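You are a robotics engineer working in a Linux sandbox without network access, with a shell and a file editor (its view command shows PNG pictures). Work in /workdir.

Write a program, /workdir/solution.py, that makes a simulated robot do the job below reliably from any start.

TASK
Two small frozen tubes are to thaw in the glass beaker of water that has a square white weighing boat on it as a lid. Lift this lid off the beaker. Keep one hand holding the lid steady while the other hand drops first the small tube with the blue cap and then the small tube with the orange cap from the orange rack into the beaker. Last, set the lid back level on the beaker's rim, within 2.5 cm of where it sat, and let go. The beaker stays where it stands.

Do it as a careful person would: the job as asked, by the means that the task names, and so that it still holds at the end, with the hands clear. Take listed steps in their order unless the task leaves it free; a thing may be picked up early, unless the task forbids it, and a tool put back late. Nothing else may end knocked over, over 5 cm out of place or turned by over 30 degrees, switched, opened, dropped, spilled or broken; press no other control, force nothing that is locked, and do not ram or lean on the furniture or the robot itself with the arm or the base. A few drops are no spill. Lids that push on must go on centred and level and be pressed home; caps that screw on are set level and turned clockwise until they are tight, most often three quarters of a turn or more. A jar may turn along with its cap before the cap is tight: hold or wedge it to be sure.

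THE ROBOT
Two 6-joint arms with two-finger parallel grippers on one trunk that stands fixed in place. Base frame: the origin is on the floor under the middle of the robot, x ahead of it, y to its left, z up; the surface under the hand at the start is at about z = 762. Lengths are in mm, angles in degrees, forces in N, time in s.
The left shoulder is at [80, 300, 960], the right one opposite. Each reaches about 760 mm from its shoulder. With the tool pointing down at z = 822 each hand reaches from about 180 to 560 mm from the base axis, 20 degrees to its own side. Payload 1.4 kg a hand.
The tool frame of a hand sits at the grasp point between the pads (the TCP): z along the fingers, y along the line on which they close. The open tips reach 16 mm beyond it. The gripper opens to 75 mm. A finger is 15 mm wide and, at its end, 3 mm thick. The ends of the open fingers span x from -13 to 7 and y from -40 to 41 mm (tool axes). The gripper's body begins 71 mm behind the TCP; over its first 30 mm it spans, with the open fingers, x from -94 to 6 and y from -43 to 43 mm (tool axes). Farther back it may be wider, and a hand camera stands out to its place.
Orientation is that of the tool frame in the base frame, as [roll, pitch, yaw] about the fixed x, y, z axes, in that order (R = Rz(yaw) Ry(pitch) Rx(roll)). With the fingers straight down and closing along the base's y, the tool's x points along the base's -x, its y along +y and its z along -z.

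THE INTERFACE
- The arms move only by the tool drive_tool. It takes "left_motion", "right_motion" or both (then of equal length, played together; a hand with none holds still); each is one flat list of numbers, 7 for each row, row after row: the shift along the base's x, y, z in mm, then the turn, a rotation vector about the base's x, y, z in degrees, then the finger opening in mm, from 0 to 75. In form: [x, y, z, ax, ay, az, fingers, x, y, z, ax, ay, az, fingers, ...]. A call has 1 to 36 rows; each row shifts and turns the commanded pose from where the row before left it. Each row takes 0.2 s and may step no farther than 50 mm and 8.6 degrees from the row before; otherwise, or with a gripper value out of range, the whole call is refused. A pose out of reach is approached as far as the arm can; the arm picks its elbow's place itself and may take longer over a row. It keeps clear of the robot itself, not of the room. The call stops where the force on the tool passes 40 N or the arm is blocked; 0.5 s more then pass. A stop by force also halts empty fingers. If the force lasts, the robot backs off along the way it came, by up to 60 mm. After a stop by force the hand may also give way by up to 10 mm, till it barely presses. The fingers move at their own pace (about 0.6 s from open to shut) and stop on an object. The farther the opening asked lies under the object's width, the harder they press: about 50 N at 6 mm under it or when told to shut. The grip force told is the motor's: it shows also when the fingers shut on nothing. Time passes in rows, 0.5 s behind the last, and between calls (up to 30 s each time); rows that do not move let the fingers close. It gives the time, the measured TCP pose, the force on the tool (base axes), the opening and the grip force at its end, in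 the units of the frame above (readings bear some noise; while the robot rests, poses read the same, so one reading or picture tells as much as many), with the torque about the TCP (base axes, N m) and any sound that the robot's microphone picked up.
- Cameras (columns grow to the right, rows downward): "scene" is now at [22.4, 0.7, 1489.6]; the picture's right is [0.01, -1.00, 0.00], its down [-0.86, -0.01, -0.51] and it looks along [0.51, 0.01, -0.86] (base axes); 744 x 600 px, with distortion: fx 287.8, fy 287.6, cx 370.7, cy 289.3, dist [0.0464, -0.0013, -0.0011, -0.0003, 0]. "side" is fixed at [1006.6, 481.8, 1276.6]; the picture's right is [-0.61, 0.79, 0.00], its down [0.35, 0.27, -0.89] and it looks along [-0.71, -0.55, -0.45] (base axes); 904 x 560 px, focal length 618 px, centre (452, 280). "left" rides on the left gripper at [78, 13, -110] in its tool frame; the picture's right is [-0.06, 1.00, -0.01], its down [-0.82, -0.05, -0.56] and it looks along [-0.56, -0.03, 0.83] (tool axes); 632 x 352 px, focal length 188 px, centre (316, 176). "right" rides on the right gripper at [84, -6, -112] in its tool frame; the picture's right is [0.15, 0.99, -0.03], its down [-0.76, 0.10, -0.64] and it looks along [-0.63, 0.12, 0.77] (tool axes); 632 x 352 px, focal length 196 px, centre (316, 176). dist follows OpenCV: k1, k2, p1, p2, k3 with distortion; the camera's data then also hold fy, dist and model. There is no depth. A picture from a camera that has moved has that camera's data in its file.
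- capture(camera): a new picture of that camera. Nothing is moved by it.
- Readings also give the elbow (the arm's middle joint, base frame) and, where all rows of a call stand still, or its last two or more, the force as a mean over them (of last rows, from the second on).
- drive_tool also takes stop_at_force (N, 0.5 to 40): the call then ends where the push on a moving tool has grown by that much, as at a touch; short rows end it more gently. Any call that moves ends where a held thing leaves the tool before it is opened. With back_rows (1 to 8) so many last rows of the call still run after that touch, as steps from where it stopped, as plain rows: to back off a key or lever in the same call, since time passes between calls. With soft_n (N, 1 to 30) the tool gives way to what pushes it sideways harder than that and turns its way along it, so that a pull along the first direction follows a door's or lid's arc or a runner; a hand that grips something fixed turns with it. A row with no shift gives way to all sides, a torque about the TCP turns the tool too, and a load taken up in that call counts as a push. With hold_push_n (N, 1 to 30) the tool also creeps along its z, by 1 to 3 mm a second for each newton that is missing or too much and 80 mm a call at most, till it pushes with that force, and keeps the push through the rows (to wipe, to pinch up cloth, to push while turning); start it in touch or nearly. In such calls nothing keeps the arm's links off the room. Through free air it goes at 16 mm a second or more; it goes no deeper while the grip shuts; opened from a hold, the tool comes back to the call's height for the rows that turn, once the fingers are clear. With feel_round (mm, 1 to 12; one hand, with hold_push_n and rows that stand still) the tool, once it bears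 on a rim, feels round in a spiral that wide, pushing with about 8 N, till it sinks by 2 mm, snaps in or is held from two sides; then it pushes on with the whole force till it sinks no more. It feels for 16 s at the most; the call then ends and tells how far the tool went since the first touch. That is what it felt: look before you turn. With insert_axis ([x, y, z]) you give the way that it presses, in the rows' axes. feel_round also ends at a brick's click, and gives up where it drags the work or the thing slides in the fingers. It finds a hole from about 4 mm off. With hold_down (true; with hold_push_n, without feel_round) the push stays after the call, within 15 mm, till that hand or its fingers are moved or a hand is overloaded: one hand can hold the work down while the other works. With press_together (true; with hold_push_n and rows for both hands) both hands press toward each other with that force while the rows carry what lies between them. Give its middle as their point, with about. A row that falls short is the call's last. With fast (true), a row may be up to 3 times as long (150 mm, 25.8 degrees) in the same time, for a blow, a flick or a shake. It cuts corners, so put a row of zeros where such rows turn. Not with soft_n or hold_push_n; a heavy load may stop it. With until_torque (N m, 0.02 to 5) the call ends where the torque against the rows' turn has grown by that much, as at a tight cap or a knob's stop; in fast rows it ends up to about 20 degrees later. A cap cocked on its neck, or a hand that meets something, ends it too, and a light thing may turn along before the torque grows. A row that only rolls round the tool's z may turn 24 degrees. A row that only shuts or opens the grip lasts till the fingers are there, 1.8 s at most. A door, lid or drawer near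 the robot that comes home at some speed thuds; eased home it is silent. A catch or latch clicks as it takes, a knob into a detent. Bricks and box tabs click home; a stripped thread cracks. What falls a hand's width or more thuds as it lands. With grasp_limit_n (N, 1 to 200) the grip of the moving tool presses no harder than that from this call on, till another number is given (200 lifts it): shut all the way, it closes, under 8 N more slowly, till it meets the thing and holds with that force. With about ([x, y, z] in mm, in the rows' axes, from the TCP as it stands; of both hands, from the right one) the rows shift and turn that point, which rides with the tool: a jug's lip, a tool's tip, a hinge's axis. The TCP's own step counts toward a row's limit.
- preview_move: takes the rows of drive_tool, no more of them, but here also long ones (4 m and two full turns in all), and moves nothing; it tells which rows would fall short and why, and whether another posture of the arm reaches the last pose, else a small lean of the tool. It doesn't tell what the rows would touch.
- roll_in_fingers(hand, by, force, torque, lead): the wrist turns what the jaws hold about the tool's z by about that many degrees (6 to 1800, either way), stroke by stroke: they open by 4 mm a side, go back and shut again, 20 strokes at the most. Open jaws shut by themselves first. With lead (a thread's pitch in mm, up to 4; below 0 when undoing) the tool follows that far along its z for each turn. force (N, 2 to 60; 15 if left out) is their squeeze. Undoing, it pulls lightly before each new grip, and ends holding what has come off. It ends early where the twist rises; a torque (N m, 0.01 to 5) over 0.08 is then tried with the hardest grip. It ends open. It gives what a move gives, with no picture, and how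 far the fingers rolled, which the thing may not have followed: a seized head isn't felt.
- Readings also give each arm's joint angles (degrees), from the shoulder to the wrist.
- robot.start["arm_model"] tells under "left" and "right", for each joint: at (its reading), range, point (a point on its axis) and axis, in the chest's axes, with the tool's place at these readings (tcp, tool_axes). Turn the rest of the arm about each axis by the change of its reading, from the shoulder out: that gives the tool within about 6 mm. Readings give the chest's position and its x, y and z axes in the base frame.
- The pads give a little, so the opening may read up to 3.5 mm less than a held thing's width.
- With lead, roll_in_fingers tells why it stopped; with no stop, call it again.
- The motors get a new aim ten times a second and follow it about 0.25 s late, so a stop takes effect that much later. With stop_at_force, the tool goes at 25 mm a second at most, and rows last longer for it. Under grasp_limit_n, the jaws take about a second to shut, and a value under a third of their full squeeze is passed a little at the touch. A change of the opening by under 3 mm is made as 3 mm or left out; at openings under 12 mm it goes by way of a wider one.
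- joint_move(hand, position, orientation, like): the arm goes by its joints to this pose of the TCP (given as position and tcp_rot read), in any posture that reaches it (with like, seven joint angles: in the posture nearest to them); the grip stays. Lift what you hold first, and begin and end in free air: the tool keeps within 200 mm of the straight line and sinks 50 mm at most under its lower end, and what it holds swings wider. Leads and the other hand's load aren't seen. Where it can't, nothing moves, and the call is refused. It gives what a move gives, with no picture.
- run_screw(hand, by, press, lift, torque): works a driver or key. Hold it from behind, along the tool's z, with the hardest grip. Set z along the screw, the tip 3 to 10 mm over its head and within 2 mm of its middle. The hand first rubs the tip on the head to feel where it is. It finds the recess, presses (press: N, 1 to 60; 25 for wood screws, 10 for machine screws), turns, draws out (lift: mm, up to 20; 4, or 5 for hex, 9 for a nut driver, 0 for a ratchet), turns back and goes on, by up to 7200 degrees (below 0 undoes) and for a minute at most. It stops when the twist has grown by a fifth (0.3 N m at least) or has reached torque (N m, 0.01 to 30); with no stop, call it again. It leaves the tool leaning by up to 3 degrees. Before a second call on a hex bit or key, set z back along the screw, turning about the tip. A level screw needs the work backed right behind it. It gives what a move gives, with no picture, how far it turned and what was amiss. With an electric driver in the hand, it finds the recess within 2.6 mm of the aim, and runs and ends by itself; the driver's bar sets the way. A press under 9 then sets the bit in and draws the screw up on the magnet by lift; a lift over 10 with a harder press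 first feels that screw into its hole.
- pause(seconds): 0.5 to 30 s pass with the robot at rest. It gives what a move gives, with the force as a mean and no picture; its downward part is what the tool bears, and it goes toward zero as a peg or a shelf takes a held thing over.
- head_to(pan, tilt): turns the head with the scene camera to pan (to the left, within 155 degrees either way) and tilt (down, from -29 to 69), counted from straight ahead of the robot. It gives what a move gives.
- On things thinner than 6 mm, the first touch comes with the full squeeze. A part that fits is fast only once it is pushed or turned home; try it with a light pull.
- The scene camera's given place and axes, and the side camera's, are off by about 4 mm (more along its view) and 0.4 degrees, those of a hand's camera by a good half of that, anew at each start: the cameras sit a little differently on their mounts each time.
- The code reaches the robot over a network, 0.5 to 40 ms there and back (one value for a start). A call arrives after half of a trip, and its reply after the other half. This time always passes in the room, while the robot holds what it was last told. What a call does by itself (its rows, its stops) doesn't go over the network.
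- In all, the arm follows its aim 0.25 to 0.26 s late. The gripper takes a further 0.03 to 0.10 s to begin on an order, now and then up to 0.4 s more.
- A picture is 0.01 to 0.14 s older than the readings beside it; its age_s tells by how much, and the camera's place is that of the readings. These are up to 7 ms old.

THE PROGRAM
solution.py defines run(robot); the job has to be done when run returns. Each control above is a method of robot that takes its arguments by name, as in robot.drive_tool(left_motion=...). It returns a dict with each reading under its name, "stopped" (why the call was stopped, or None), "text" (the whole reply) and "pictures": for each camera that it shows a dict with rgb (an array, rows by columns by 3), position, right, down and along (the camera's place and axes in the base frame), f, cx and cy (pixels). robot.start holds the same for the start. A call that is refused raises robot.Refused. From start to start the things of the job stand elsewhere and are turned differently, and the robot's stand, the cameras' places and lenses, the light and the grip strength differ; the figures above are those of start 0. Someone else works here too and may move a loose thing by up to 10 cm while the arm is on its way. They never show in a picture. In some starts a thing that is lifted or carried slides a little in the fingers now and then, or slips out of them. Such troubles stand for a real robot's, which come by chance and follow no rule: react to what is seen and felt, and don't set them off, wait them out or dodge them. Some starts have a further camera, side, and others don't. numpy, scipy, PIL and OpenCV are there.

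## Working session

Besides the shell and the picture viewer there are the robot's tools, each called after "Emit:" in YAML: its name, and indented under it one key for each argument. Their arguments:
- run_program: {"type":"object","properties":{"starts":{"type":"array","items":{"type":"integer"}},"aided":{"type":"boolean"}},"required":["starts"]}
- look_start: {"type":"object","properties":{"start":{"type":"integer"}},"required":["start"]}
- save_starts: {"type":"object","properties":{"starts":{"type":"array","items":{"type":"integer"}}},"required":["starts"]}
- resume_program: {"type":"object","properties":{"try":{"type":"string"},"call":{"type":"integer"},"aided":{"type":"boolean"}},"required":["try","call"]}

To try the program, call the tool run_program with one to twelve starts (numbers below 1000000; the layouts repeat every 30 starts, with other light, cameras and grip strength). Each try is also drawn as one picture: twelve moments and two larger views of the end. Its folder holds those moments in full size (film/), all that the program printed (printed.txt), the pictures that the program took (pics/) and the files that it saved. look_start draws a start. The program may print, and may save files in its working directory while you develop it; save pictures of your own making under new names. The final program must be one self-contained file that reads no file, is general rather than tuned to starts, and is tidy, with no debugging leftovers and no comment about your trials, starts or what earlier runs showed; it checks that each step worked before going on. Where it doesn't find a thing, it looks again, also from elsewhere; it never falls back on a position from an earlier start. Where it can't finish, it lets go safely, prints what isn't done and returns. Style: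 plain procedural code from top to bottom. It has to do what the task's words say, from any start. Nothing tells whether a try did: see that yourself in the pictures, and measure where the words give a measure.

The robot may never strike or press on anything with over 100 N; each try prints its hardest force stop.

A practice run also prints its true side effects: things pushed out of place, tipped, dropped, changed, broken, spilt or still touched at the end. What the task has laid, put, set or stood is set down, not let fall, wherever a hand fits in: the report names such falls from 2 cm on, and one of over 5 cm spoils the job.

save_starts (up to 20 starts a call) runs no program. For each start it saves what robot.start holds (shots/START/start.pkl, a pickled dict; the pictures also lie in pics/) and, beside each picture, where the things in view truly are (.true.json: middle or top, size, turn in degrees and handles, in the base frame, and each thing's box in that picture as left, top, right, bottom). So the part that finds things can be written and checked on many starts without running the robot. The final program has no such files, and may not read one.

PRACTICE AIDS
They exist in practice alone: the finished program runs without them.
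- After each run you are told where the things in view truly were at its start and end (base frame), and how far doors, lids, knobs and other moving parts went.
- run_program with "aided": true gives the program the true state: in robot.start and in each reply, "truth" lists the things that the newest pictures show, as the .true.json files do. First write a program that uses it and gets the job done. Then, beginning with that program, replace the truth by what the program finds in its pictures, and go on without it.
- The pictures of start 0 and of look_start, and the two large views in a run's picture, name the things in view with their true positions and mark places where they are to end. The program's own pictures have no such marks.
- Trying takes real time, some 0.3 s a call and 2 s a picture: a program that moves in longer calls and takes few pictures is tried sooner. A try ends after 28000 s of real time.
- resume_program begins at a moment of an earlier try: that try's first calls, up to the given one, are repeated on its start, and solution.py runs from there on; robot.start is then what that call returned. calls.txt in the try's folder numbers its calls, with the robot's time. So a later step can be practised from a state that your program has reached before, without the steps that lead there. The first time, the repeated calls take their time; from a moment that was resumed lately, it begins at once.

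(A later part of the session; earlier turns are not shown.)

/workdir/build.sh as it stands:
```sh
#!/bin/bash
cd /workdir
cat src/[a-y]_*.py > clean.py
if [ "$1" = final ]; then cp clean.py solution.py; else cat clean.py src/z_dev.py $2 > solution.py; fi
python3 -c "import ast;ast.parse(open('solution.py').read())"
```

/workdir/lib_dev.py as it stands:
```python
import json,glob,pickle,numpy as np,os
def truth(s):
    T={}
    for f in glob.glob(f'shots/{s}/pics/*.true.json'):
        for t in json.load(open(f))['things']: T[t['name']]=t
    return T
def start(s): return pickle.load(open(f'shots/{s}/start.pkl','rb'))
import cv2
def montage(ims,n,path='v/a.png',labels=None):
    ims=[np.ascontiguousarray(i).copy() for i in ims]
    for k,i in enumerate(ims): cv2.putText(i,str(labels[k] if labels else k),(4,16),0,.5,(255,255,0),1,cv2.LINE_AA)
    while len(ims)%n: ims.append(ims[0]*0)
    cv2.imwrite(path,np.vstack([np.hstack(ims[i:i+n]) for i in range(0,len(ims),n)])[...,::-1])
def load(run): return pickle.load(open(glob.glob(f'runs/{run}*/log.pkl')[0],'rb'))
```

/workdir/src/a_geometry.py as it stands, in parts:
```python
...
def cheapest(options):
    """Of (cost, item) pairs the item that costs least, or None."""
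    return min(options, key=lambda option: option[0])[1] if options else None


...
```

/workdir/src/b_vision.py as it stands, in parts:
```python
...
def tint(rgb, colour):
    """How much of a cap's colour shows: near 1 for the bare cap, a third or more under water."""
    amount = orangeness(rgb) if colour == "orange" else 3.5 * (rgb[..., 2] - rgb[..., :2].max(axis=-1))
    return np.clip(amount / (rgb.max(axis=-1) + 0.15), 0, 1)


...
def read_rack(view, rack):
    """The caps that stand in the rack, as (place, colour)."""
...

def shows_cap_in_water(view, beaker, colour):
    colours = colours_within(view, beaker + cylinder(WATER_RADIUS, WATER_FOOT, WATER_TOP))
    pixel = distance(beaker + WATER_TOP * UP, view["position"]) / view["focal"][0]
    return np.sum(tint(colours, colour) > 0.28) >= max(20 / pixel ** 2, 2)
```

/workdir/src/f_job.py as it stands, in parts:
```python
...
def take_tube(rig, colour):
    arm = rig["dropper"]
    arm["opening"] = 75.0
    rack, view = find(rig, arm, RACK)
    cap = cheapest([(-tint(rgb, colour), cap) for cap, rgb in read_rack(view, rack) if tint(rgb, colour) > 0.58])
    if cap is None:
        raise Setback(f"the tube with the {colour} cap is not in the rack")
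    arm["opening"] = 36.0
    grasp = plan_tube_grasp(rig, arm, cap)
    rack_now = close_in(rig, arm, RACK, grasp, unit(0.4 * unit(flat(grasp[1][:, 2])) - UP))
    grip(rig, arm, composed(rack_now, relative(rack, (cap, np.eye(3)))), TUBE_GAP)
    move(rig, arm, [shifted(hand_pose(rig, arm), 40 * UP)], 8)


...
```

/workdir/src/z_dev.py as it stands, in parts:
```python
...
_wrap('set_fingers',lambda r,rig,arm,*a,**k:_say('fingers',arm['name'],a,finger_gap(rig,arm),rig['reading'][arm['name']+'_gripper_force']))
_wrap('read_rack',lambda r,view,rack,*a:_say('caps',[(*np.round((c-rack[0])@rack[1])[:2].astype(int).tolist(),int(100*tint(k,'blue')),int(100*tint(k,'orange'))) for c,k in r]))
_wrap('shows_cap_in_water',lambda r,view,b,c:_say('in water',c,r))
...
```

Emit:
run_program:
  starts: [37,38,31,46]

```text
start 37: the program ran to its end; ended at 126 s after 69 calls; force stops 0; side effects: none; picture: runs/007_start37/film.png
truly, at the start (base frame, mm): weighing boat middle [470.0, -175.0, 854.0], turned 52.0 degrees; frozen buffer tube middle [638.0, 76.0, 778.0], turned -150.0 degrees; salt beaker middle [470.0, -175.0, 799.0], turned 52.0 degrees; master mix tube middle [653.0, 30.0, 778.0], turned 128.0 degrees; dna tube cap middle [609.0, 350.0, 802.0], turned -107.0 degrees; library tube cap middle [615.0, 302.0, 802.0], turned -63.0 degrees; cell suspension tube cap middle [622.0, 255.0, 802.0], turned -69.0 degrees; dna tube middle [609.0, 350.0, 778.0], turned -107.0 degrees; library tube middle [615.0, 302.0, 778.0], turned -63.0 degrees; cell suspension tube middle [622.0, 255.0, 778.0], turned -69.0 degrees; bead tube cap middle [656.0, 357.0, 802.0], turned -93.0 degrees; fresh tube cap middle [663.0, 309.0, 802.0], turned -99.0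 degrees; sample rack middle [641.0, 294.0, 767.0], turned -82.0 degrees; water blank tube cap middle [623.0, 121.0, 802.0], turned -97.0 degrees; digest tube cap middle [670.0, 262.0, 802.0], turned -105.0 degrees; bead tube middle [656.0, 357.0, 778.0], turned -93.0 degrees
truly, at the end (base frame, mm): weighing boat middle [471.0, -175.0, 854.0], turned 52.0 degrees; frozen buffer tube middle [475.0, -183.0, 764.0], turned -108.0 degrees; salt beaker middle [470.0, -175.0, 799.0], turned 52.0 degrees; master mix tube middle [463.0, -187.0, 772.0], turned 24.0 degrees; master mix tube cap middle [452.0, -167.0, 781.0], turned 24.0 degrees; frozen buffer tube cap middle [451.0, -178.0, 765.0], turned -108.0 degrees; dna tube cap middle [609.0, 350.0, 802.0], turned -107.0 degrees; library tube cap middle [615.0, 302.0, 802.0], turned -63.0 degrees; dna tube middle [609.0, 350.0, 778.0], turned -107.0 degrees; cell suspension tube cap middle [622.0, 255.0, 802.0], turned -69.0 degrees; library tube middle [615.0, 302.0, 778.0], turned -63.0 degrees; cell suspension tube middle [622.0, 255.0, 778.0], turned -69.0 degrees; bead tube cap middle [656.0, 357.0, 802.0], turned -93.0 degrees; fresh tube cap middle [663.0, 309.0, 802.0], turned -99.0 degrees; sample rack middle [641.0, 294.0, 767.0], turned -82.0 degrees; bead tube middle [656.0, 357.0, 778.0], turned -93.0 degrees
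truly, parts that move: small tip box lid turns from 0 (shut) to 115 (open) degrees: -0 at the start, -0 to -0 on the way, -0 at the end; top tube drawer slides from 0 (shut) to 440 (open) mm: 0 at the start, 0 to 0 on the way, 0 at the end
Done: both tubes are in the beaker, and the lid is back on it.

start 38: the program ran to its end; ended at 97 s after 63 calls; force stops 0; side effects: boat s1 is still touched; picture: runs/007_start38/film.png
truly, at the start (base frame, mm): weighing boat middle [674.0, -3.0, 853.0], turned 74.0 degrees; frozen buffer tube middle [561.0, 302.0, 777.0], turned -134.0 degrees; salt beaker middle [674.0, -3.0, 798.0], turned 74.0 degrees; master mix tube middle [591.0, 264.0, 777.0], turned 171.0 degrees; cell suspension tube cap middle [441.0, 403.0, 801.0], turned -25.0 degrees; library tube cap middle [403.0, 433.0, 801.0], turned -19.0 degrees; water blank tube cap middle [531.0, 339.0, 801.0], turned -76.0 degrees; dna tube cap middle [365.0, 462.0, 801.0], turned -63.0 degrees; cell suspension tube middle [441.0, 403.0, 777.0], turned -25.0 degrees; frozen buffer tube cap middle [561.0, 302.0, 801.0], turned -134.0 degrees; library tube middle [403.0, 433.0, 777.0], turned -19.0 degrees; water blank tube middle [531.0, 339.0, 777.0], turned -76.0 degrees; master mix tube cap middle [591.0, 264.0, 801.0], turned 171.0 degrees; dna tube middle [365.0, 462.0, 777.0], turned -63.0 degrees; digest tube cap middle [471.0, 441.0, 801.0], turned -61.0 degrees; fresh tube cap middle [433.0, 471.0, 801.0], turned -55.0 degrees
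truly, at the end (base frame, mm): weighing boat middle [621.0, -154.0, 882.0], turned 63.0 degrees; frozen buffer tube middle [674.0, -11.0, 763.0], turned 49.0 degrees; salt beaker middle [674.0, -3.0, 798.0], turned 74.0 degrees; master mix tube middle [590.0, 264.0, 777.0], turned 171.0 degrees; water blank tube cap middle [530.0, 339.0, 801.0], turned -76.0 degrees; light balance tube cap middle [597.0, 332.0, 801.0], turned -68.0 degrees; master mix tube cap middle [590.0, 264.0, 801.0], turned 171.0 degrees; primer tube cap middle [567.0, 369.0, 801.0], turned -62.0 degrees; water blank tube middle [530.0, 339.0, 777.0], turned -76.0 degrees; blue ladder tube cap middle [627.0, 294.0, 801.0], turned -74.0 degrees; light balance tube middle [597.0, 332.0, 777.0], turned -68.0 degrees; reagent rack middle [586.0, 307.0, 766.0], turned -51.0 degrees; primer tube middle [567.0, 369.0, 777.0], turned -62.0 degrees; blue ladder tube middle [627.0, 294.0, 777.0], turned -74.0 degrees; cell suspension tube cap middle [441.0, 403.0, 801.0], turned -25.0 degrees; digest tube cap middle [471.0, 441.0, 801.0], turned -61.0 degrees
truly, parts that move: small tip box lid turns from 0 (shut) to 115 (open) degrees: -0 at the start, -0 to -0 on the way, -0 at the end; mini spinner power switch turns from 0 (shut) to 22 (open) degrees: 22 at the start, 22 to 22 on the way, 22 at the end
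Setback: the tube with the orange cap is not in the rack
Setback: the tube with the orange cap is not in the rack
Setback: the tube with the orange cap is not in the rack
Setback: the tube with the orange cap is not in the rack
Setback: the tube with the orange cap is not in the rack
Setback: the tube with the orange cap is not in the rack
Setback: the tube with the orange cap is not in the rack
Setback: the tube with the orange cap is not in the rack
Setback: the tube with the orange cap is not in the rack
Setback: the tube with the orange cap is not in the rack
Not done: the tube with the orange cap is not in the beaker; the lid is not back.

start 31: the program ran to its end; ended at 91 s after 59 calls; force stops 0; side effects: boat s1 is still touched; picture: runs/007_start31/film.png
truly, at the start (base frame, mm): weighing boat middle [551.0, -101.0, 855.0], turned 128.0 degrees; frozen buffer tube middle [540.0, 146.0, 778.0], turned 51.0 degrees; salt beaker middle [551.0, -101.0, 800.0], turned 128.0 degrees; master mix tube middle [563.0, 104.0, 778.0], turned -91.0 degrees; library tube cap middle [379.0, 290.0, 803.0], turned -24.0 degrees; fresh tube cap middle [412.0, 326.0, 803.0], turned -60.0 degrees; cell suspension tube cap middle [415.0, 258.0, 803.0], turned -30.0 degrees; digest tube cap middle [447.0, 293.0, 803.0], turned -66.0 degrees; dna tube cap middle [344.0, 323.0, 803.0], turned -68.0 degrees; bead tube cap middle [376.0, 358.0, 803.0], turned -54.0 degrees; library tube middle [379.0, 290.0, 778.0], turned -24.0 degrees; fresh tube middle [412.0, 326.0, 778.0], turned -60.0 degrees; sample rack middle [404.0, 300.0, 768.0], turned -43.0 degrees; cell suspension tube middle [415.0, 258.0, 778.0], turned -30.0 degrees; digest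 tube middle [447.0, 293.0, 778.0], turned -66.0 degrees; dna tube middle [344.0, 323.0, 778.0], turned -68.0 degrees
truly, at the end (base frame, mm): weighing boat middle [634.0, -307.0, 885.0], turned 105.0 degrees; frozen buffer tube middle [560.0, -103.0, 764.0], turned 35.0 degrees; salt beaker middle [551.0, -101.0, 800.0], turned 128.0 degrees; master mix tube middle [563.0, 104.0, 778.0], turned -91.0 degrees; water blank tube cap middle [517.0, 188.0, 803.0], turned -86.0 degrees; light balance tube cap middle [582.0, 169.0, 803.0], turned -78.0 degrees; primer tube cap middle [559.0, 211.0, 803.0], turned -72.0 degrees; master mix tube cap middle [563.0, 104.0, 803.0], turned -91.0 degrees; water blank tube middle [517.0, 188.0, 778.0], turned -86.0 degrees; blue ladder tube cap middle [605.0, 127.0, 803.0], turned -84.0 degrees; light balance tube middle [582.0, 169.0, 778.0], turned -78.0 degrees; primer tube middle [559.0, 211.0, 778.0], turned -72.0 degrees; reagent rack middle [567.0, 147.0, 768.0], turned -61.0 degrees; blue ladder tube middle [605.0, 127.0, 778.0], turned -84.0 degrees; cell suspension tube cap middle [415.0, 258.0, 803.0], turned -30.0 degrees; digest tube cap middle [447.0, 293.0, 803.0], turned -66.0 degrees
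Setback: the tube with the orange cap is not in the rack
Setback: the tube with the orange cap is not in the rack
Setback: the tube with the orange cap is not in the rack
Setback: the tube with the orange cap is not in the rack
Setback: the tube with the orange cap is not in the rack
Setback: the tube with the orange cap is not in the rack
Setback: the tube with the orange cap is not in the rack
Setback: the tube with the orange cap is not in the rack
Setback: the tube with the orange cap is not in the rack
Setback: the tube with the orange cap is not in the rack
Not done: the tube with the orange cap is not in the beaker; the lid is not back.

start 46: the program ran to its end; ended at 126 s after 70 calls; force stops 0; side effects: none; picture: runs/007_start46/film.png
truly, at the start (base frame, mm): weighing boat middle [475.0, -22.0, 859.0], turned 61.0 degrees; frozen buffer tube middle [637.0, 53.0, 783.0], turned -166.0 degrees; salt beaker middle [475.0, -22.0, 804.0], turned 61.0 degrees; master mix tube middle [593.0, 34.0, 783.0], turned -73.0 degrees; small tip box lid middle [432.0, -317.0, 818.0], turned to -0.0 degrees (shut 0.0, open 115.0); small pipette tip middle [406.0, -311.0, 785.0], turned -44.0 degrees; small pipette tip middle [440.0, -309.0, 785.0], turned -44.0 degrees; small pipette tip middle [408.0, -345.0, 785.0], turned -44.0 degrees; small pipette tip middle [438.0, -275.0, 785.0], turned -44.0 degrees; small tip box middle [432.0, -318.0, 780.0], turned -132.0 degrees; small pipette tip middle [442.0, -343.0, 785.0], turned -44.0 degrees; small pipette tip middle [474.0, -307.0, 785.0], turned -44.0 degrees; medium pipette tip middle [349.0, -373.0, 786.0], turned -44.0 degrees; medium pipette tip middle [382.0, -408.0, 786.0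], turned -44.0 degrees; medium pipette tip middle [348.0, -407.0, 786.0], turned -44.0 degrees; medium pipette tip middle [314.0, -406.0, 786.0], turned -44.0 degrees
truly, at the end (base frame, mm): weighing boat middle [475.0, -22.0, 859.0], turned 61.0 degrees; frozen buffer tube middle [483.0, -21.0, 769.0], turned -137.0 degrees; salt beaker middle [475.0, -22.0, 804.0], turned 61.0 degrees; master mix tube middle [468.0, -32.0, 769.0], turned -146.0 degrees; medium tip box lid middle [387.0, -467.0, 841.0], turned to 105.1 degrees (shut 0.0, open 115.0); medium pipette tip middle [314.0, -406.0, 786.0], turned -44.0 degrees; medium pipette tip middle [349.0, -373.0, 786.0], turned -44.0 degrees; medium pipette tip middle [348.0, -407.0, 786.0], turned -44.0 degrees; medium pipette tip middle [313.0, -440.0, 786.0], turned -44.0 degrees; large pipette tip middle [252.0, -470.0, 797.0], turned -44.0 degrees; small tip box lid middle [432.0, -317.0, 818.0], turned to -0.0 degrees (shut 0.0, open 115.0); medium pipette tip middle [347.0, -441.0, 786.0], turned -44.0 degrees; medium pipette tip middle [382.0, -408.0, 786.0], turned -44.0 degrees; medium tip box middle [339.0, -415.0, 781.0], turned -137.0 degrees; small pipette tip middle [408.0, -345.0, 785.0], turned -44.0 degrees; small pipette tip middle [406.0, -311.0, 785.0], turned -44.0 degrees
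truly, parts that move: small tip box lid turns from 0 (shut) to 115 (open) degrees: -0 at the start, -0 to -0 on the way, -0 at the end; medium tip box lid turns from 0 (shut) to 115 (open) degrees: 105.1 at the start, 105.1 to 105.1 on the way, 105.1 at the end
Done: both tubes are in the beaker, and the lid is back on it.
```

```bash
cd /workdir && for s in 38 31 37 46; do grep caps runs/007_start$s/dev.txt | head -4; done; cat > an13.py <<'E'
from lib_dev import *
from clean import *
import re,sys
ims=[];lab=[]
for r in sys.argv[1:]:
    L=pickle.load(open(f'runs/{r}/log.pkl','rb')); F=pickle.load(open(f'runs/{r}/fits.pkl','rb'))
    for i in [int(x) for x in re.findall(r'\[(\d+)\] caps',open(f'runs/{r}/dev.txt').read())][1:2]:
        f=max([f for f in F if f[0]==i],key=lambda f:f[2]); m=f[3].mean(0); K=-2.4; W,H=420,260
        ims.append(cv2.warpAffine(L[i][2]['pictures']['left']['rgb'],np.array([[K,0,W/2-K*m[0]],[0,K,H/2-K*m[1]]]),(W,H),flags=cv2.INTER_CUBIC)); lab.append(f'{r} {i}')
montage(ims,3,labels=lab)
E
python3 an13.py 007_start38 007_start31 007_start37
```

```text
[24] caps [(60, 24, 0, 0), (12, 24, 100, 0), (60, -24, 0, 0), (-36, 24, 0, 49), (12, -24, 2, 0), (-36, -24, 0, 36)]
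[45] caps [(60, 24, 0, 0), (60, -24, 0, 0), (-36, 24, 0, 49), (12, -24, 9, 0), (-36, -24, 0, 21)]
[47] caps [(60, 24, 0, 0), (60, -24, 0, 0), (-36, 24, 0, 51), (12, -24, 7, 0), (-36, -24, 0, 26)]
[49] caps [(60, 24, 0, 0), (60, -24, 0, 0), (-36, 24, 0, 50), (12, -24, 9, 0), (-36, -24, 0, 42)]
[20] caps [(60, 24, 0, 0), (12, 24, 100, 0), (60, -24, 0, 0), (12, -24, 11, 0), (-36, 24, 0, 54), (-36, -24, 0, 32)]
[41] caps [(60, 24, 0, 0), (60, -24, 0, 0), (12, -24, 5, 0), (-36, 24, 0, 54), (-36, -24, 0, 32)]
[43] caps [(60, 24, 0, 0), (60, -24, 0, 0), (12, -24, 9, 0), (-36, 24, 0, 52), (-36, -24, 0, 0)]
[45] caps [(60, 24, 0, 0), (60, -24, 0, 0), (12, -24, 5, 0), (-36, 24, 0, 51), (-36, -24, 0, 29)]
[20] caps [(60, 24, 0, 4), (12, 24, 100, 0), (60, -24, 0, 0), (12, -24, 0, 0), (-36, 24, 0, 81), (-36, -24, 0, 8)]
[40] caps [(60, 24, 0, 2), (60, -24, 0, 0), (-36, 24, 0, 80), (12, -24, 3, 0), (-36, -24, 0, 24)]
[20] caps [(-36, 24, 0, 69), (12, 24, 100, 0), (-36, -24, 0, 28), (12, -24, 0, 1), (60, 24, 0, 1), (60, -24, 0, 0)]
[40] caps [(-36, 24, 0, 69), (-36, -24, 0, 34), (60, 24, 0, 0), (12, -24, 0, 0), (60, -24, 0, 0)]
```

View /workdir/v/a.png

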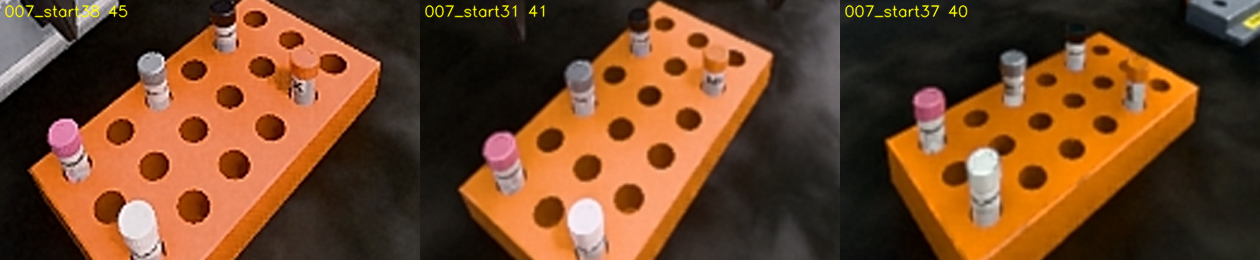

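```bash
cd /workdir && python3 - <<'E'
p='src/b_vision.py'; s=open(p).read()
s=s.replace('''def shows_cap_in_water(''','''def cap_in_rack(view, rack, colour):
    strengths = [(tint(rgb, colour) * rgb.max(), cap) for cap, rgb in read_rack(view, rack)]
    return cheapest([(-strength, cap) for strength, cap in strengths if strength > 0.2])


def shows_cap_in_water(''')
open(p,'w').write(s)
p='src/f_job.py'; s=open(p).read()
s=s.replace("cheapest([(-tint(rgb, colour), cap) for cap, rgb in read_rack(view, rack) if tint(rgb, colour) > 0.58])","cap_in_rack(view, rack, colour)")
open(p,'w').write(s)
p='src/z_dev.py'; s=open(p).read()
s=s.replace("100*tint(k,","100*k.max()*tint(k,")
open(p,'w').write(s)
E
./build.sh; cut -c1-125 runs/007_start46/dev.txt | awk -F'[][]' '$2>=14 && $2<=19 || $2>=29 && $2<=39 || $2>=58'
```

```text
[14] seen right lid [474.8 -21.4 866. ] y60 t0 89 tw [-2.7 -0.6 0.2] [89, 91, 86, 35, 30]
[15] fingers right (0.0,) 2.2 12.3
[16] move right 26.9 to [454.9 -55.8 899.8] p 24 err [0.7 0. -1.5] w 2.2
[17] held [475.6 -21.8 894.9] y60 t1 [2.1 35. 18.4] [100, 92, 91, 32, 34, 18, 22]
[18] move right 30.6 to [415.3 -205.5 900.2] p 23 err [0.4 1.2 0. ] w 2.2
[19] move left 35.4 to [571.3 54.6 900. ] p 30 err [-1. -0.3 -0.4] w 75.0
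[29] move left 52.9 to [439.3 9.1 920.1] p 15 err [0.1 1. -1.1] w 11.5
[30] seen left beaker [477.1 -13. 845.2] y3 t0 84 tw [-2.2 -3.3 1.6] [84, 13, 93]
[31] move left 56.9 to [471.5 -3.6 915.2] p 57 err [-1. -0.9 -3.4] w 11.5
[32] move left 59.4 to [471.5 -3.6 865.9] p 57 err [-1.7 0.6 -3.9] w 11.5
[33] move left 60.9 to [471.5 -3.6 865.9] p 57 err [-0.1 -0.5 -1.6] w 11.5
[35] fingers left (24.0,) 24.5 0.0
[36] move left 64.4 to [471.5 -3.6 915.2] p 57 err [2.5 -1.7 2. ] w 24.5
[37] move left 67.5 to [445.1 11. 920.2] p 15 err [0.3 -0.4 1.3] w 75.0
[38] in water blue True
[39] move left 70.2 to [571.3 61.3 893.2] p 32 err [-0.8 1. 1.1] w 75.0
[58] in water orange True
[59] move left 105.7 to [294.9 350. 1012. ] p 15 err [-2.2 -1.1 0.7] w 75.0
[60] move right 109.5 to [454.9 -55.4 900.2] p 23 err [-0.4 -0.8 0.3] w 2.2
[61] held [474.6 -21.4 894.7] y60 t1 [2.7 35.1 20.1] [100, 91, 92, 23, 39, 18, 16]
[61] seen right beaker [475.5 -21.4 845.9] y-3 t0 80 tw [-2.7 -0.6 0.2] [100, 91, 92, 23, 39, 18, 16, 80, 20]
[62] move right 111.6 to [455. -56.2 881.4] p 23 err [-0.9 -1. -2.9] w 2.2
[63] held [474.6 -22.6 872.5] y59 t1 [2.3 35.1 20.4] [100, 92, 92, 32, 37, 31, 30]
[64] move right 113.2 to [454.6 -56.1 871.6] p 23 err [0.7 -0.7 0.5] w 2.2
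[65] held [475.8 -22.4 866.5] y59 t0 [2.3 34.8 20.4] [100, 91, 92, 38, 37, 25, 13]
[66] fingers right (32.0,) 32.2 0.1
[67] move right 117.2 to [446.6 -71.4 914.1] p 23 err [1.2 -0.9 -0.1] w 32.2
[68] move right 121.3 to [442.5 -44.6 931.5] p 15 err [-0.2 -1. 0.7] w 74.7
[69] seen right lid [473.1 -25.3 868.6] y60 t2 94 tw [-2.7 -0.6 0.2] [94, 37, 44, 72]
[70] move right 125.6 to [294.9 -349.8 1012. ] p 15 err [-1.4 0.4 -0.2] w 74.7
```

Emit:
run_program:
  starts: [38,31,303,1235,5416,70009,4512,900018]

```text
start 38: the program ran to its end; ended at 128 s after 71 calls; force stops 0; side effects: none; picture: runs/008_start38/film.png
truly, at the start (base frame, mm): weighing boat middle [674.0, -3.0, 853.0], turned 74.0 degrees; frozen buffer tube middle [561.0, 302.0, 777.0], turned -134.0 degrees; salt beaker middle [674.0, -3.0, 798.0], turned 74.0 degrees; master mix tube middle [591.0, 264.0, 777.0], turned 171.0 degrees; cell suspension tube cap middle [441.0, 403.0, 801.0], turned -25.0 degrees; library tube cap middle [403.0, 433.0, 801.0], turned -19.0 degrees; water blank tube cap middle [531.0, 339.0, 801.0], turned -76.0 degrees; dna tube cap middle [365.0, 462.0, 801.0], turned -63.0 degrees; cell suspension tube middle [441.0, 403.0, 777.0], turned -25.0 degrees; frozen buffer tube cap middle [561.0, 302.0, 801.0], turned -134.0 degrees; library tube middle [403.0, 433.0, 777.0], turned -19.0 degrees; water blank tube middle [531.0, 339.0, 777.0], turned -76.0 degrees; master mix tube cap middle [591.0, 264.0, 801.0], turned 171.0 degrees; dna tube middle [365.0, 462.0, 777.0], turned -63.0 degrees; digest tube cap middle [471.0, 441.0, 801.0], turned -61.0 degrees; fresh tube cap middle [433.0, 471.0, 801.0], turned -55.0 degrees
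truly, at the end (base frame, mm): weighing boat middle [678.0, -3.0, 853.0], turned 75.0 degrees; frozen buffer tube middle [679.0, -3.0, 763.0], turned -137.0 degrees; salt beaker middle [674.0, -3.0, 798.0], turned 74.0 degrees; master mix tube middle [673.0, -13.0, 768.0], turned -59.0 degrees; dna tube cap middle [365.0, 462.0, 801.0], turned -63.0 degrees; library tube cap middle [403.0, 433.0, 801.0], turned -19.0 degrees; cell suspension tube cap middle [441.0, 403.0, 801.0], turned -25.0 degrees; dna tube middle [365.0, 462.0, 777.0], turned -63.0 degrees; library tube middle [403.0, 433.0, 777.0], turned -19.0 degrees; bead tube cap middle [395.0, 500.0, 801.0], turned -49.0 degrees; fresh tube cap middle [433.0, 471.0, 801.0], turned -55.0 degrees; used tip pot middle [246.0, 526.0, 803.0], turned -41.0 degrees; cell suspension tube middle [441.0, 403.0, 777.0], turned -25.0 degrees; digest tube cap middle [471.0, 441.0, 801.0], turned -61.0 degrees; sample rack middle [427.0, 444.0, 766.0], turned -38.0 degrees; bead tube middle [395.0, 500.0, 777.0], turned -49.0 degrees
truly, parts that move: small tip box lid turns from 0 (shut) to 115 (open) degrees: -0 at the start, -0 to -0 on the way, -0 at the end; mini spinner power switch turns from 0 (shut) to 22 (open) degrees: 22 at the start, 22 to 22 on the way, 22 at the end
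Done: both tubes are in the beaker, and the lid is back on it.

start 31: the program ran to its end; ended at 126 s after 68 calls; force stops 0; side effects: none; picture: runs/008_start31/film.png
truly, at the start (base frame, mm): weighing boat middle [551.0, -101.0, 855.0], turned 128.0 degrees; frozen buffer tube middle [540.0, 146.0, 778.0], turned 51.0 degrees; salt beaker middle [551.0, -101.0, 800.0], turned 128.0 degrees; master mix tube middle [563.0, 104.0, 778.0], turned -91.0 degrees; library tube cap middle [379.0, 290.0, 803.0], turned -24.0 degrees; fresh tube cap middle [412.0, 326.0, 803.0], turned -60.0 degrees; cell suspension tube cap middle [415.0, 258.0, 803.0], turned -30.0 degrees; digest tube cap middle [447.0, 293.0, 803.0], turned -66.0 degrees; dna tube cap middle [344.0, 323.0, 803.0], turned -68.0 degrees; bead tube cap middle [376.0, 358.0, 803.0], turned -54.0 degrees; library tube middle [379.0, 290.0, 778.0], turned -24.0 degrees; fresh tube middle [412.0, 326.0, 778.0], turned -60.0 degrees; sample rack middle [404.0, 300.0, 768.0], turned -43.0 degrees; cell suspension tube middle [415.0, 258.0, 778.0], turned -30.0 degrees; digest tube middle [447.0, 293.0, 778.0], turned -66.0 degrees; dna tube middle [344.0, 323.0, 778.0], turned -68.0 degrees
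truly, at the end (base frame, mm): weighing boat middle [551.0, -101.0, 855.0], turned 128.0 degrees; frozen buffer tube middle [561.0, -102.0, 764.0], turned 33.0 degrees; salt beaker middle [551.0, -101.0, 800.0], turned 128.0 degrees; master mix tube middle [549.0, -105.0, 764.0], turned -145.0 degrees; dna tube cap middle [344.0, 323.0, 803.0], turned -68.0 degrees; bead tube cap middle [376.0, 358.0, 803.0], turned -54.0 degrees; library tube cap middle [379.0, 290.0, 803.0], turned -24.0 degrees; fresh tube cap middle [412.0, 326.0, 803.0], turned -60.0 degrees; dna tube middle [344.0, 323.0, 778.0], turned -68.0 degrees; bead tube middle [376.0, 358.0, 778.0], turned -54.0 degrees; library tube middle [379.0, 290.0, 778.0], turned -24.0 degrees; cell suspension tube cap middle [415.0, 258.0, 803.0], turned -30.0 degrees; fresh tube middle [412.0, 326.0, 778.0], turned -60.0 degrees; digest tube cap middle [447.0, 293.0, 803.0], turned -66.0 degrees; sample rack middle [404.0, 300.0, 768.0], turned -43.0 degrees; cell suspension tube middle [415.0, 258.0, 778.0], turned -30.0 degrees
Done: both tubes are in the beaker, and the lid is back on it.

start 303: the program ran to its end; ended at 127 s after 72 calls; force stops 0; side effects: none; picture: runs/008_start303/film.png
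truly, at the start (base frame, mm): weighing boat middle [598.0, -131.0, 866.0], turned 178.0 degrees; frozen buffer tube middle [663.0, 28.0, 789.0], turned 40.0 degrees; salt beaker middle [598.0, -131.0, 811.0], turned 178.0 degrees; master mix tube middle [670.0, -19.0, 789.0], turned -50.0 degrees; cell suspension tube cap middle [622.0, 198.0, 814.0], turned -99.0 degrees; library tube cap middle [640.0, 242.0, 814.0], turned -93.0 degrees; cell suspension tube middle [622.0, 198.0, 789.0], turned -99.0 degrees; library tube middle [640.0, 242.0, 789.0], turned -93.0 degrees; used tip pot middle [656.0, 387.0, 816.0], turned -84.0 degrees; sample rack middle [658.0, 222.0, 779.0], turned -112.0 degrees; small pipette tip middle [670.0, -377.0, 791.0], turned 14.0 degrees; digest tube cap middle [666.0, 179.0, 814.0], turned -135.0 degrees; fresh tube cap middle [685.0, 224.0, 814.0], turned -129.0 degrees; digest tube middle [666.0, 179.0, 789.0], turned -135.0 degrees; fresh tube middle [685.0, 224.0, 789.0], turned -129.0 degrees; bead tube cap middle [703.0, 268.0, 814.0], turned -123.0 degrees
truly, at the end (base frame, mm): weighing boat middle [597.0, -133.0, 866.0], turned 178.0 degrees; frozen buffer tube middle [605.0, -123.0, 775.0], turned 77.0 degrees; salt beaker middle [598.0, -131.0, 811.0], turned 178.0 degrees; master mix tube middle [595.0, -136.0, 781.0], turned -22.0 degrees; cell suspension tube cap middle [622.0, 198.0, 814.0], turned -99.0 degrees; library tube cap middle [640.0, 242.0, 814.0], turned -93.0 degrees; used tip pot middle [656.0, 387.0, 816.0], turned -84.0 degrees; dna tube cap middle [658.0, 286.0, 814.0], turned -137.0 degrees; cell suspension tube middle [622.0, 198.0, 789.0], turned -99.0 degrees; library tube middle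 [640.0, 242.0, 789.0], turned -93.0 degrees; small pipette tip middle [670.0, -377.0, 791.0], turned 14.0 degrees; dna tube middle [658.0, 286.0, 789.0], turned -137.0 degrees; master mix tube cap middle [589.0, -113.0, 788.0], turned -22.0 degrees; frozen buffer tube cap middle [581.0, -116.0, 776.0], turned 77.0 degrees
truly, parts that move: small tip box lid turns from 0 (shut) to 115 (open) degrees: -0 at the start, -0 to -0 on the way, -0 at the end; top tube drawer slides from 0 (shut) to 440 (open) mm: 0 at the start, 0 to 0 on the way, 0 at the end
Done: both tubes are in the beaker, and the lid is back on it.

start 1235: the program ran to its end; ended at 130 s after 72 calls; force stops 0; side effects: none; picture: runs/008_start1235/film.png
truly, at the start (base frame, mm): weighing boat middle [516.0, 78.0, 853.0], turned -123.0 degrees; frozen buffer tube middle [456.0, 242.0, 776.0], turned -91.0 degrees; salt beaker middle [516.0, 78.0, 798.0], turned -123.0 degrees; master mix tube middle [479.0, 200.0, 776.0], turned 1.0 degrees; cell suspension tube cap middle [329.0, 370.0, 801.0], turned -82.0 degrees; water blank tube cap middle [433.0, 284.0, 801.0], turned -86.0 degrees; digest tube cap middle [377.0, 366.0, 801.0], turned -118.0 degrees; frozen buffer tube cap middle [456.0, 242.0, 801.0], turned -91.0 degrees; cell suspension tube middle [329.0, 370.0, 776.0], turned -82.0 degrees; water blank tube middle [433.0, 284.0, 776.0], turned -86.0 degrees; library tube cap middle [333.0, 418.0, 801.0], turned -76.0 degrees; master mix tube cap middle [479.0, 200.0, 801.0], turned 1.0 degrees; primer tube cap middle [475.0, 307.0, 801.0], turned -72.0 degrees; digest tube middle [377.0, 366.0, 776.0], turned -118.0 degrees; fresh tube cap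 middle [381.0, 414.0, 801.0], turned -112.0 degrees; light balance tube cap middle [498.0, 265.0, 801.0], turned -78.0 degrees
truly, at the end (base frame, mm): weighing boat middle [516.0, 77.0, 853.0], turned -123.0 degrees; frozen buffer tube middle [514.0, 76.0, 762.0], turned -119.0 degrees; salt beaker middle [516.0, 78.0, 798.0], turned -123.0 degrees; master mix tube middle [519.0, 77.0, 772.0], turned -33.0 degrees; cell suspension tube cap middle [329.0, 370.0, 801.0], turned -82.0 degrees; library tube cap middle [333.0, 418.0, 801.0], turned -76.0 degrees; digest tube cap middle [377.0, 366.0, 801.0], turned -118.0 degrees; fresh tube cap middle [381.0, 414.0, 801.0], turned -112.0 degrees; cell suspension tube middle [329.0, 370.0, 776.0], turned -82.0 degrees; dna tube cap middle [337.0, 466.0, 801.0], turned -120.0 degrees; library tube middle [333.0, 418.0, 776.0], turned -76.0 degrees; digest tube middle [377.0, 366.0, 776.0], turned -118.0 degrees; bead tube cap middle [385.0, 462.0, 801.0], turned -106.0 degrees; sample rack middle [356.0, 404.0, 766.0], turned -95.0 degrees; fresh tube middle [381.0, 414.0, 776.0], turned -112.0 degrees; water blank tube cap middle [433.0, 284.0, 801.0], turned -86.0 degrees
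truly, parts that move: small tip box lid turns from 0 (shut) to 115 (open) degrees: -0 at the start, -0 to -0 on the way, -0 at the end
Done: both tubes are in the beaker, and the lid is back on it.

start 5416: the program ran to its end; ended at 131 s after 71 calls; force stops 0; side effects: none; picture: runs/008_start5416/film.png
truly, at the start (base frame, mm): weighing boat middle [475.0, -22.0, 859.0], turned 61.0 degrees; frozen buffer tube middle [637.0, 53.0, 783.0], turned -166.0 degrees; salt beaker middle [475.0, -22.0, 804.0], turned 61.0 degrees; master mix tube middle [593.0, 34.0, 783.0], turned -73.0 degrees; small tip box lid middle [432.0, -317.0, 818.0], turned to -0.0 degrees (shut 0.0, open 115.0); small pipette tip middle [406.0, -311.0, 785.0], turned -44.0 degrees; small pipette tip middle [408.0, -345.0, 785.0], turned -44.0 degrees; small pipette tip middle [440.0, -309.0, 785.0], turned -44.0 degrees; small pipette tip middle [438.0, -275.0, 785.0], turned -44.0 degrees; small tip box middle [432.0, -318.0, 780.0], turned -132.0 degrees; small pipette tip middle [442.0, -343.0, 785.0], turned -44.0 degrees; small pipette tip middle [474.0, -307.0, 785.0], turned -44.0 degrees; medium pipette tip middle [349.0, -373.0, 786.0], turned -44.0 degrees; medium pipette tip middle [382.0, -408.0, 786.0], turned -44.0 degrees; medium pipette tip middle [348.0, -407.0, 786.0], turned -44.0 degrees; medium pipette tip middle [314.0, -406.0, 786.0], turned -44.0 degrees
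truly, at the end (base frame, mm): weighing boat middle [475.0, -20.0, 859.0], turned 61.0 degrees; frozen buffer tube middle [468.0, -30.0, 769.0], turned 29.0 degrees; salt beaker middle [475.0, -22.0, 804.0], turned 61.0 degrees; master mix tube middle [484.0, -17.0, 769.0], turned -134.0 degrees; medium pipette tip middle [349.0, -373.0, 786.0], turned -44.0 degrees; medium pipette tip middle [314.0, -406.0, 786.0], turned -44.0 degrees; medium tip box lid middle [387.0, -467.0, 841.0], turned to 105.1 degrees (shut 0.0, open 115.0); medium pipette tip middle [348.0, -407.0, 786.0], turned -44.0 degrees; medium pipette tip middle [313.0, -440.0, 786.0], turned -44.0 degrees; small tip box lid middle [432.0, -317.0, 818.0], turned to -0.0 degrees (shut 0.0, open 115.0); large pipette tip middle [252.0, -470.0, 797.0], turned -44.0 degrees; medium pipette tip middle [382.0, -408.0, 786.0], turned -44.0 degrees; medium pipette tip middle [347.0, -441.0, 786.0], turned -44.0 degrees; medium tip box middle [339.0, -415.0, 781.0], turned -137.0 degrees; small pipette tip middle [406.0, -311.0, 785.0], turned -44.0 degrees; large pipette tip middle [287.0, -503.0, 797.0], turned -44.0 degrees
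truly, parts that move: small tip box lid turns from 0 (shut) to 115 (open) degrees: -0 at the start, -0 to -0 on the way, -0 at the end; medium tip box lid turns from 0 (shut) to 115 (open) degrees: 105.1 at the start, 105.1 to 105.1 on the way, 105.1 at the end
Done: both tubes are in the beaker, and the lid is back on it.

start 70009: the program ran to its end; ended at 126 s after 69 calls; force stops 0; side effects: none; picture: runs/008_start70009/film.png
truly, at the start (base frame, mm): weighing boat middle [634.0, -141.0, 850.0], turned -101.0 degrees; frozen buffer tube middle [537.0, 183.0, 774.0], turned 142.0 degrees; salt beaker middle [634.0, -141.0, 795.0], turned -101.0 degrees; master mix tube middle [567.0, 146.0, 774.0], turned -21.0 degrees; cell suspension tube cap middle [422.0, 306.0, 798.0], turned -34.0 degrees; library tube cap middle [389.0, 341.0, 798.0], turned -28.0 degrees; water blank tube cap middle [507.0, 221.0, 798.0], turned -76.0 degrees; cell suspension tube middle [422.0, 306.0, 774.0], turned -34.0 degrees; frozen buffer tube cap middle [537.0, 183.0, 798.0], turned 142.0 degrees; dna tube cap middle [356.0, 375.0, 798.0], turned -72.0 degrees; library tube middle [389.0, 341.0, 774.0], turned -28.0 degrees; water blank tube middle [507.0, 221.0, 774.0], turned -76.0 degrees; master mix tube cap middle [567.0, 146.0, 798.0], turned -21.0 degrees; digest tube cap middle [457.0, 338.0, 798.0], turned -70.0 degrees; dna tube middle [356.0, 375.0, 774.0], turned -72.0 degrees; fresh tube cap middle [424.0, 373.0, 798.0], turned -64.0 degrees
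truly, at the end (base frame, mm): weighing boat middle [634.0, -142.0, 850.0], turned -101.0 degrees; frozen buffer tube middle [641.0, -138.0, 760.0], turned -127.0 degrees; salt beaker middle [634.0, -141.0, 795.0], turned -101.0 degrees; master mix tube middle [633.0, -144.0, 765.0], turned -28.0 degrees; dna tube cap middle [356.0, 375.0, 798.0], turned -72.0 degrees; library tube cap middle [389.0, 341.0, 798.0], turned -28.0 degrees; bead tube cap middle [391.0, 408.0, 798.0], turned -58.0 degrees; dna tube middle [356.0, 375.0, 774.0], turned -72.0 degrees; fresh tube cap middle [424.0, 373.0, 798.0], turned -64.0 degrees; cell suspension tube cap middle [422.0, 306.0, 798.0], turned -34.0 degrees; library tube middle [389.0, 341.0, 774.0], turned -28.0 degrees; bead tube middle [391.0, 408.0, 774.0], turned -58.0 degrees; digest tube cap middle [457.0, 338.0, 798.0], turned -70.0 degrees; fresh tube middle [424.0, 373.0, 774.0], turned -64.0 degrees; cell suspension tube middle [422.0, 306.0, 774.0], turned -34.0 degrees; sample rack middle [415.0, 348.0, 763.0], turned -47.0 degrees
truly, parts that move: small tip box lid turns from 0 (shut) to 115 (open) degrees: -0 at the start, -0 to -0 on the way, -0 at the end
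Done: both tubes are in the beaker, and the lid is back on it.

start 4512: the program ran to its end; ended at 123 s after 71 calls; force stops 0; side effects: none; picture: runs/008_start4512/film.png
truly, at the start (base frame, mm): weighing boat middle [525.0, -90.0, 857.0], turned -172.0 degrees; frozen buffer tube middle [531.0, 106.0, 781.0], turned 31.0 degrees; salt beaker middle [525.0, -90.0, 802.0], turned -172.0 degrees; master mix tube middle [563.0, 70.0, 781.0], turned 141.0 degrees; library tube cap middle [395.0, 271.0, 805.0], turned -27.0 degrees; dna tube cap middle [362.0, 306.0, 805.0], turned -71.0 degrees; fresh tube cap middle [430.0, 304.0, 805.0], turned -63.0 degrees; bead tube cap middle [397.0, 339.0, 805.0], turned -57.0 degrees; cell suspension tube cap middle [428.0, 236.0, 805.0], turned -33.0 degrees; digest tube cap middle [463.0, 269.0, 805.0], turned -69.0 degrees; library tube middle [395.0, 271.0, 781.0], turned -27.0 degrees; dna tube middle [362.0, 306.0, 781.0], turned -71.0 degrees; fresh tube middle [430.0, 304.0, 781.0], turned -63.0 degrees; bead tube middle [397.0, 339.0, 781.0], turned -57.0 degrees; sample rack middle [421.0, 279.0, 770.0], turned -46.0 degrees; cell suspension tube middle [428.0, 236.0, 781.0], turned -33.0 degrees
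truly, at the end (base frame, mm): weighing boat middle [526.0, -89.0, 857.0], turned -171.0 degrees; frozen buffer tube middle [522.0, -103.0, 767.0], turned -123.0 degrees; salt beaker middle [525.0, -90.0, 802.0], turned -172.0 degrees; master mix tube middle [531.0, -89.0, 767.0], turned -139.0 degrees; dna tube cap middle [362.0, 306.0, 805.0], turned -71.0 degrees; bead tube cap middle [397.0, 339.0, 805.0], turned -57.0 degrees; library tube cap middle [395.0, 271.0, 805.0], turned -27.0 degrees; dna tube middle [362.0, 306.0, 781.0], turned -71.0 degrees; fresh tube cap middle [430.0, 304.0, 805.0], turned -63.0 degrees; bead tube middle [397.0, 339.0, 781.0], turned -57.0 degrees; library tube middle [395.0, 271.0, 781.0], turned -27.0 degrees; cell suspension tube cap middle [428.0, 236.0, 805.0], turned -33.0 degrees; fresh tube middle [430.0, 304.0, 781.0], turned -63.0 degrees; digest tube cap middle [463.0, 269.0, 805.0], turned -69.0 degrees; sample rack middle [421.0, 279.0, 770.0], turned -46.0 degrees; used tip pot middle [405.0, 514.0, 807.0], turned -52.0 degrees
Done: both tubes are in the beaker, and the lid is back on it.

start 900018: the program ran to its end; ended at 131 s after 71 calls; force stops 0; side effects: none; picture: runs/008_start900018/film.png
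truly, at the start (base frame, mm): weighing boat middle [639.0, -177.0, 864.0], turned 57.0 degrees; frozen buffer tube middle [591.0, 158.0, 788.0], turned 174.0 degrees; salt beaker middle [639.0, -177.0, 809.0], turned 57.0 degrees; master mix tube middle [630.0, 130.0, 788.0], turned -162.0 degrees; library tube cap middle [413.0, 305.0, 813.0], turned -16.0 degrees; dna tube cap middle [374.0, 333.0, 813.0], turned -60.0 degrees; cell suspension tube cap middle [453.0, 278.0, 813.0], turned -22.0 degrees; fresh tube cap middle [441.0, 345.0, 813.0], turned -52.0 degrees; bead tube cap middle [402.0, 372.0, 813.0], turned -46.0 degrees; library tube middle [413.0, 305.0, 788.0], turned -16.0 degrees; dna tube middle [374.0, 333.0, 788.0], turned -60.0 degrees; digest tube cap middle [480.0, 317.0, 813.0], turned -58.0 degrees; sample rack middle [437.0, 318.0, 777.0], turned -35.0 degrees; cell suspension tube middle [453.0, 278.0, 788.0], turned -22.0 degrees; fresh tube middle [441.0, 345.0, 788.0], turned -52.0 degrees; bead tube middle [402.0, 372.0, 788.0], turned -46.0 degrees
truly, at the end (base frame, mm): weighing boat middle [641.0, -176.0, 864.0], turned 58.0 degrees; frozen buffer tube middle [648.0, -172.0, 774.0], turned -135.0 degrees; salt beaker middle [639.0, -177.0, 809.0], turned 57.0 degrees; master mix tube middle [644.0, -183.0, 774.0], turned -131.0 degrees; dna tube cap middle [374.0, 333.0, 813.0], turned -60.0 degrees; bead tube cap middle [402.0, 372.0, 813.0], turned -46.0 degrees; library tube cap middle [413.0, 305.0, 813.0], turned -16.0 degrees; dna tube middle [374.0, 333.0, 788.0], turned -60.0 degrees; used tip pot middle [322.0, 478.0, 815.0], turned -38.0 degrees; fresh tube cap middle [441.0, 345.0, 813.0], turned -52.0 degrees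; cell suspension tube cap middle [453.0, 278.0, 813.0], turned -22.0 degrees; digest tube cap middle [480.0, 317.0, 813.0], turned -58.0 degrees; sample rack middle [437.0, 318.0, 777.0], turned -35.0 degrees; water blank tube cap middle [550.0, 188.0, 813.0], turned -61.0 degrees; primer tube cap middle [578.0, 227.0, 813.0], turned -47.0 degrees; water blank tube middle [550.0, 188.0, 788.0], turned -61.0 degrees
truly, parts that move: small tip box lid turns from 0 (shut) to 115 (open) degrees: -0 at the start, -0 to -0 on the way, -0 at the end
Done: both tubes are in the beaker, and the lid is back on it.
```

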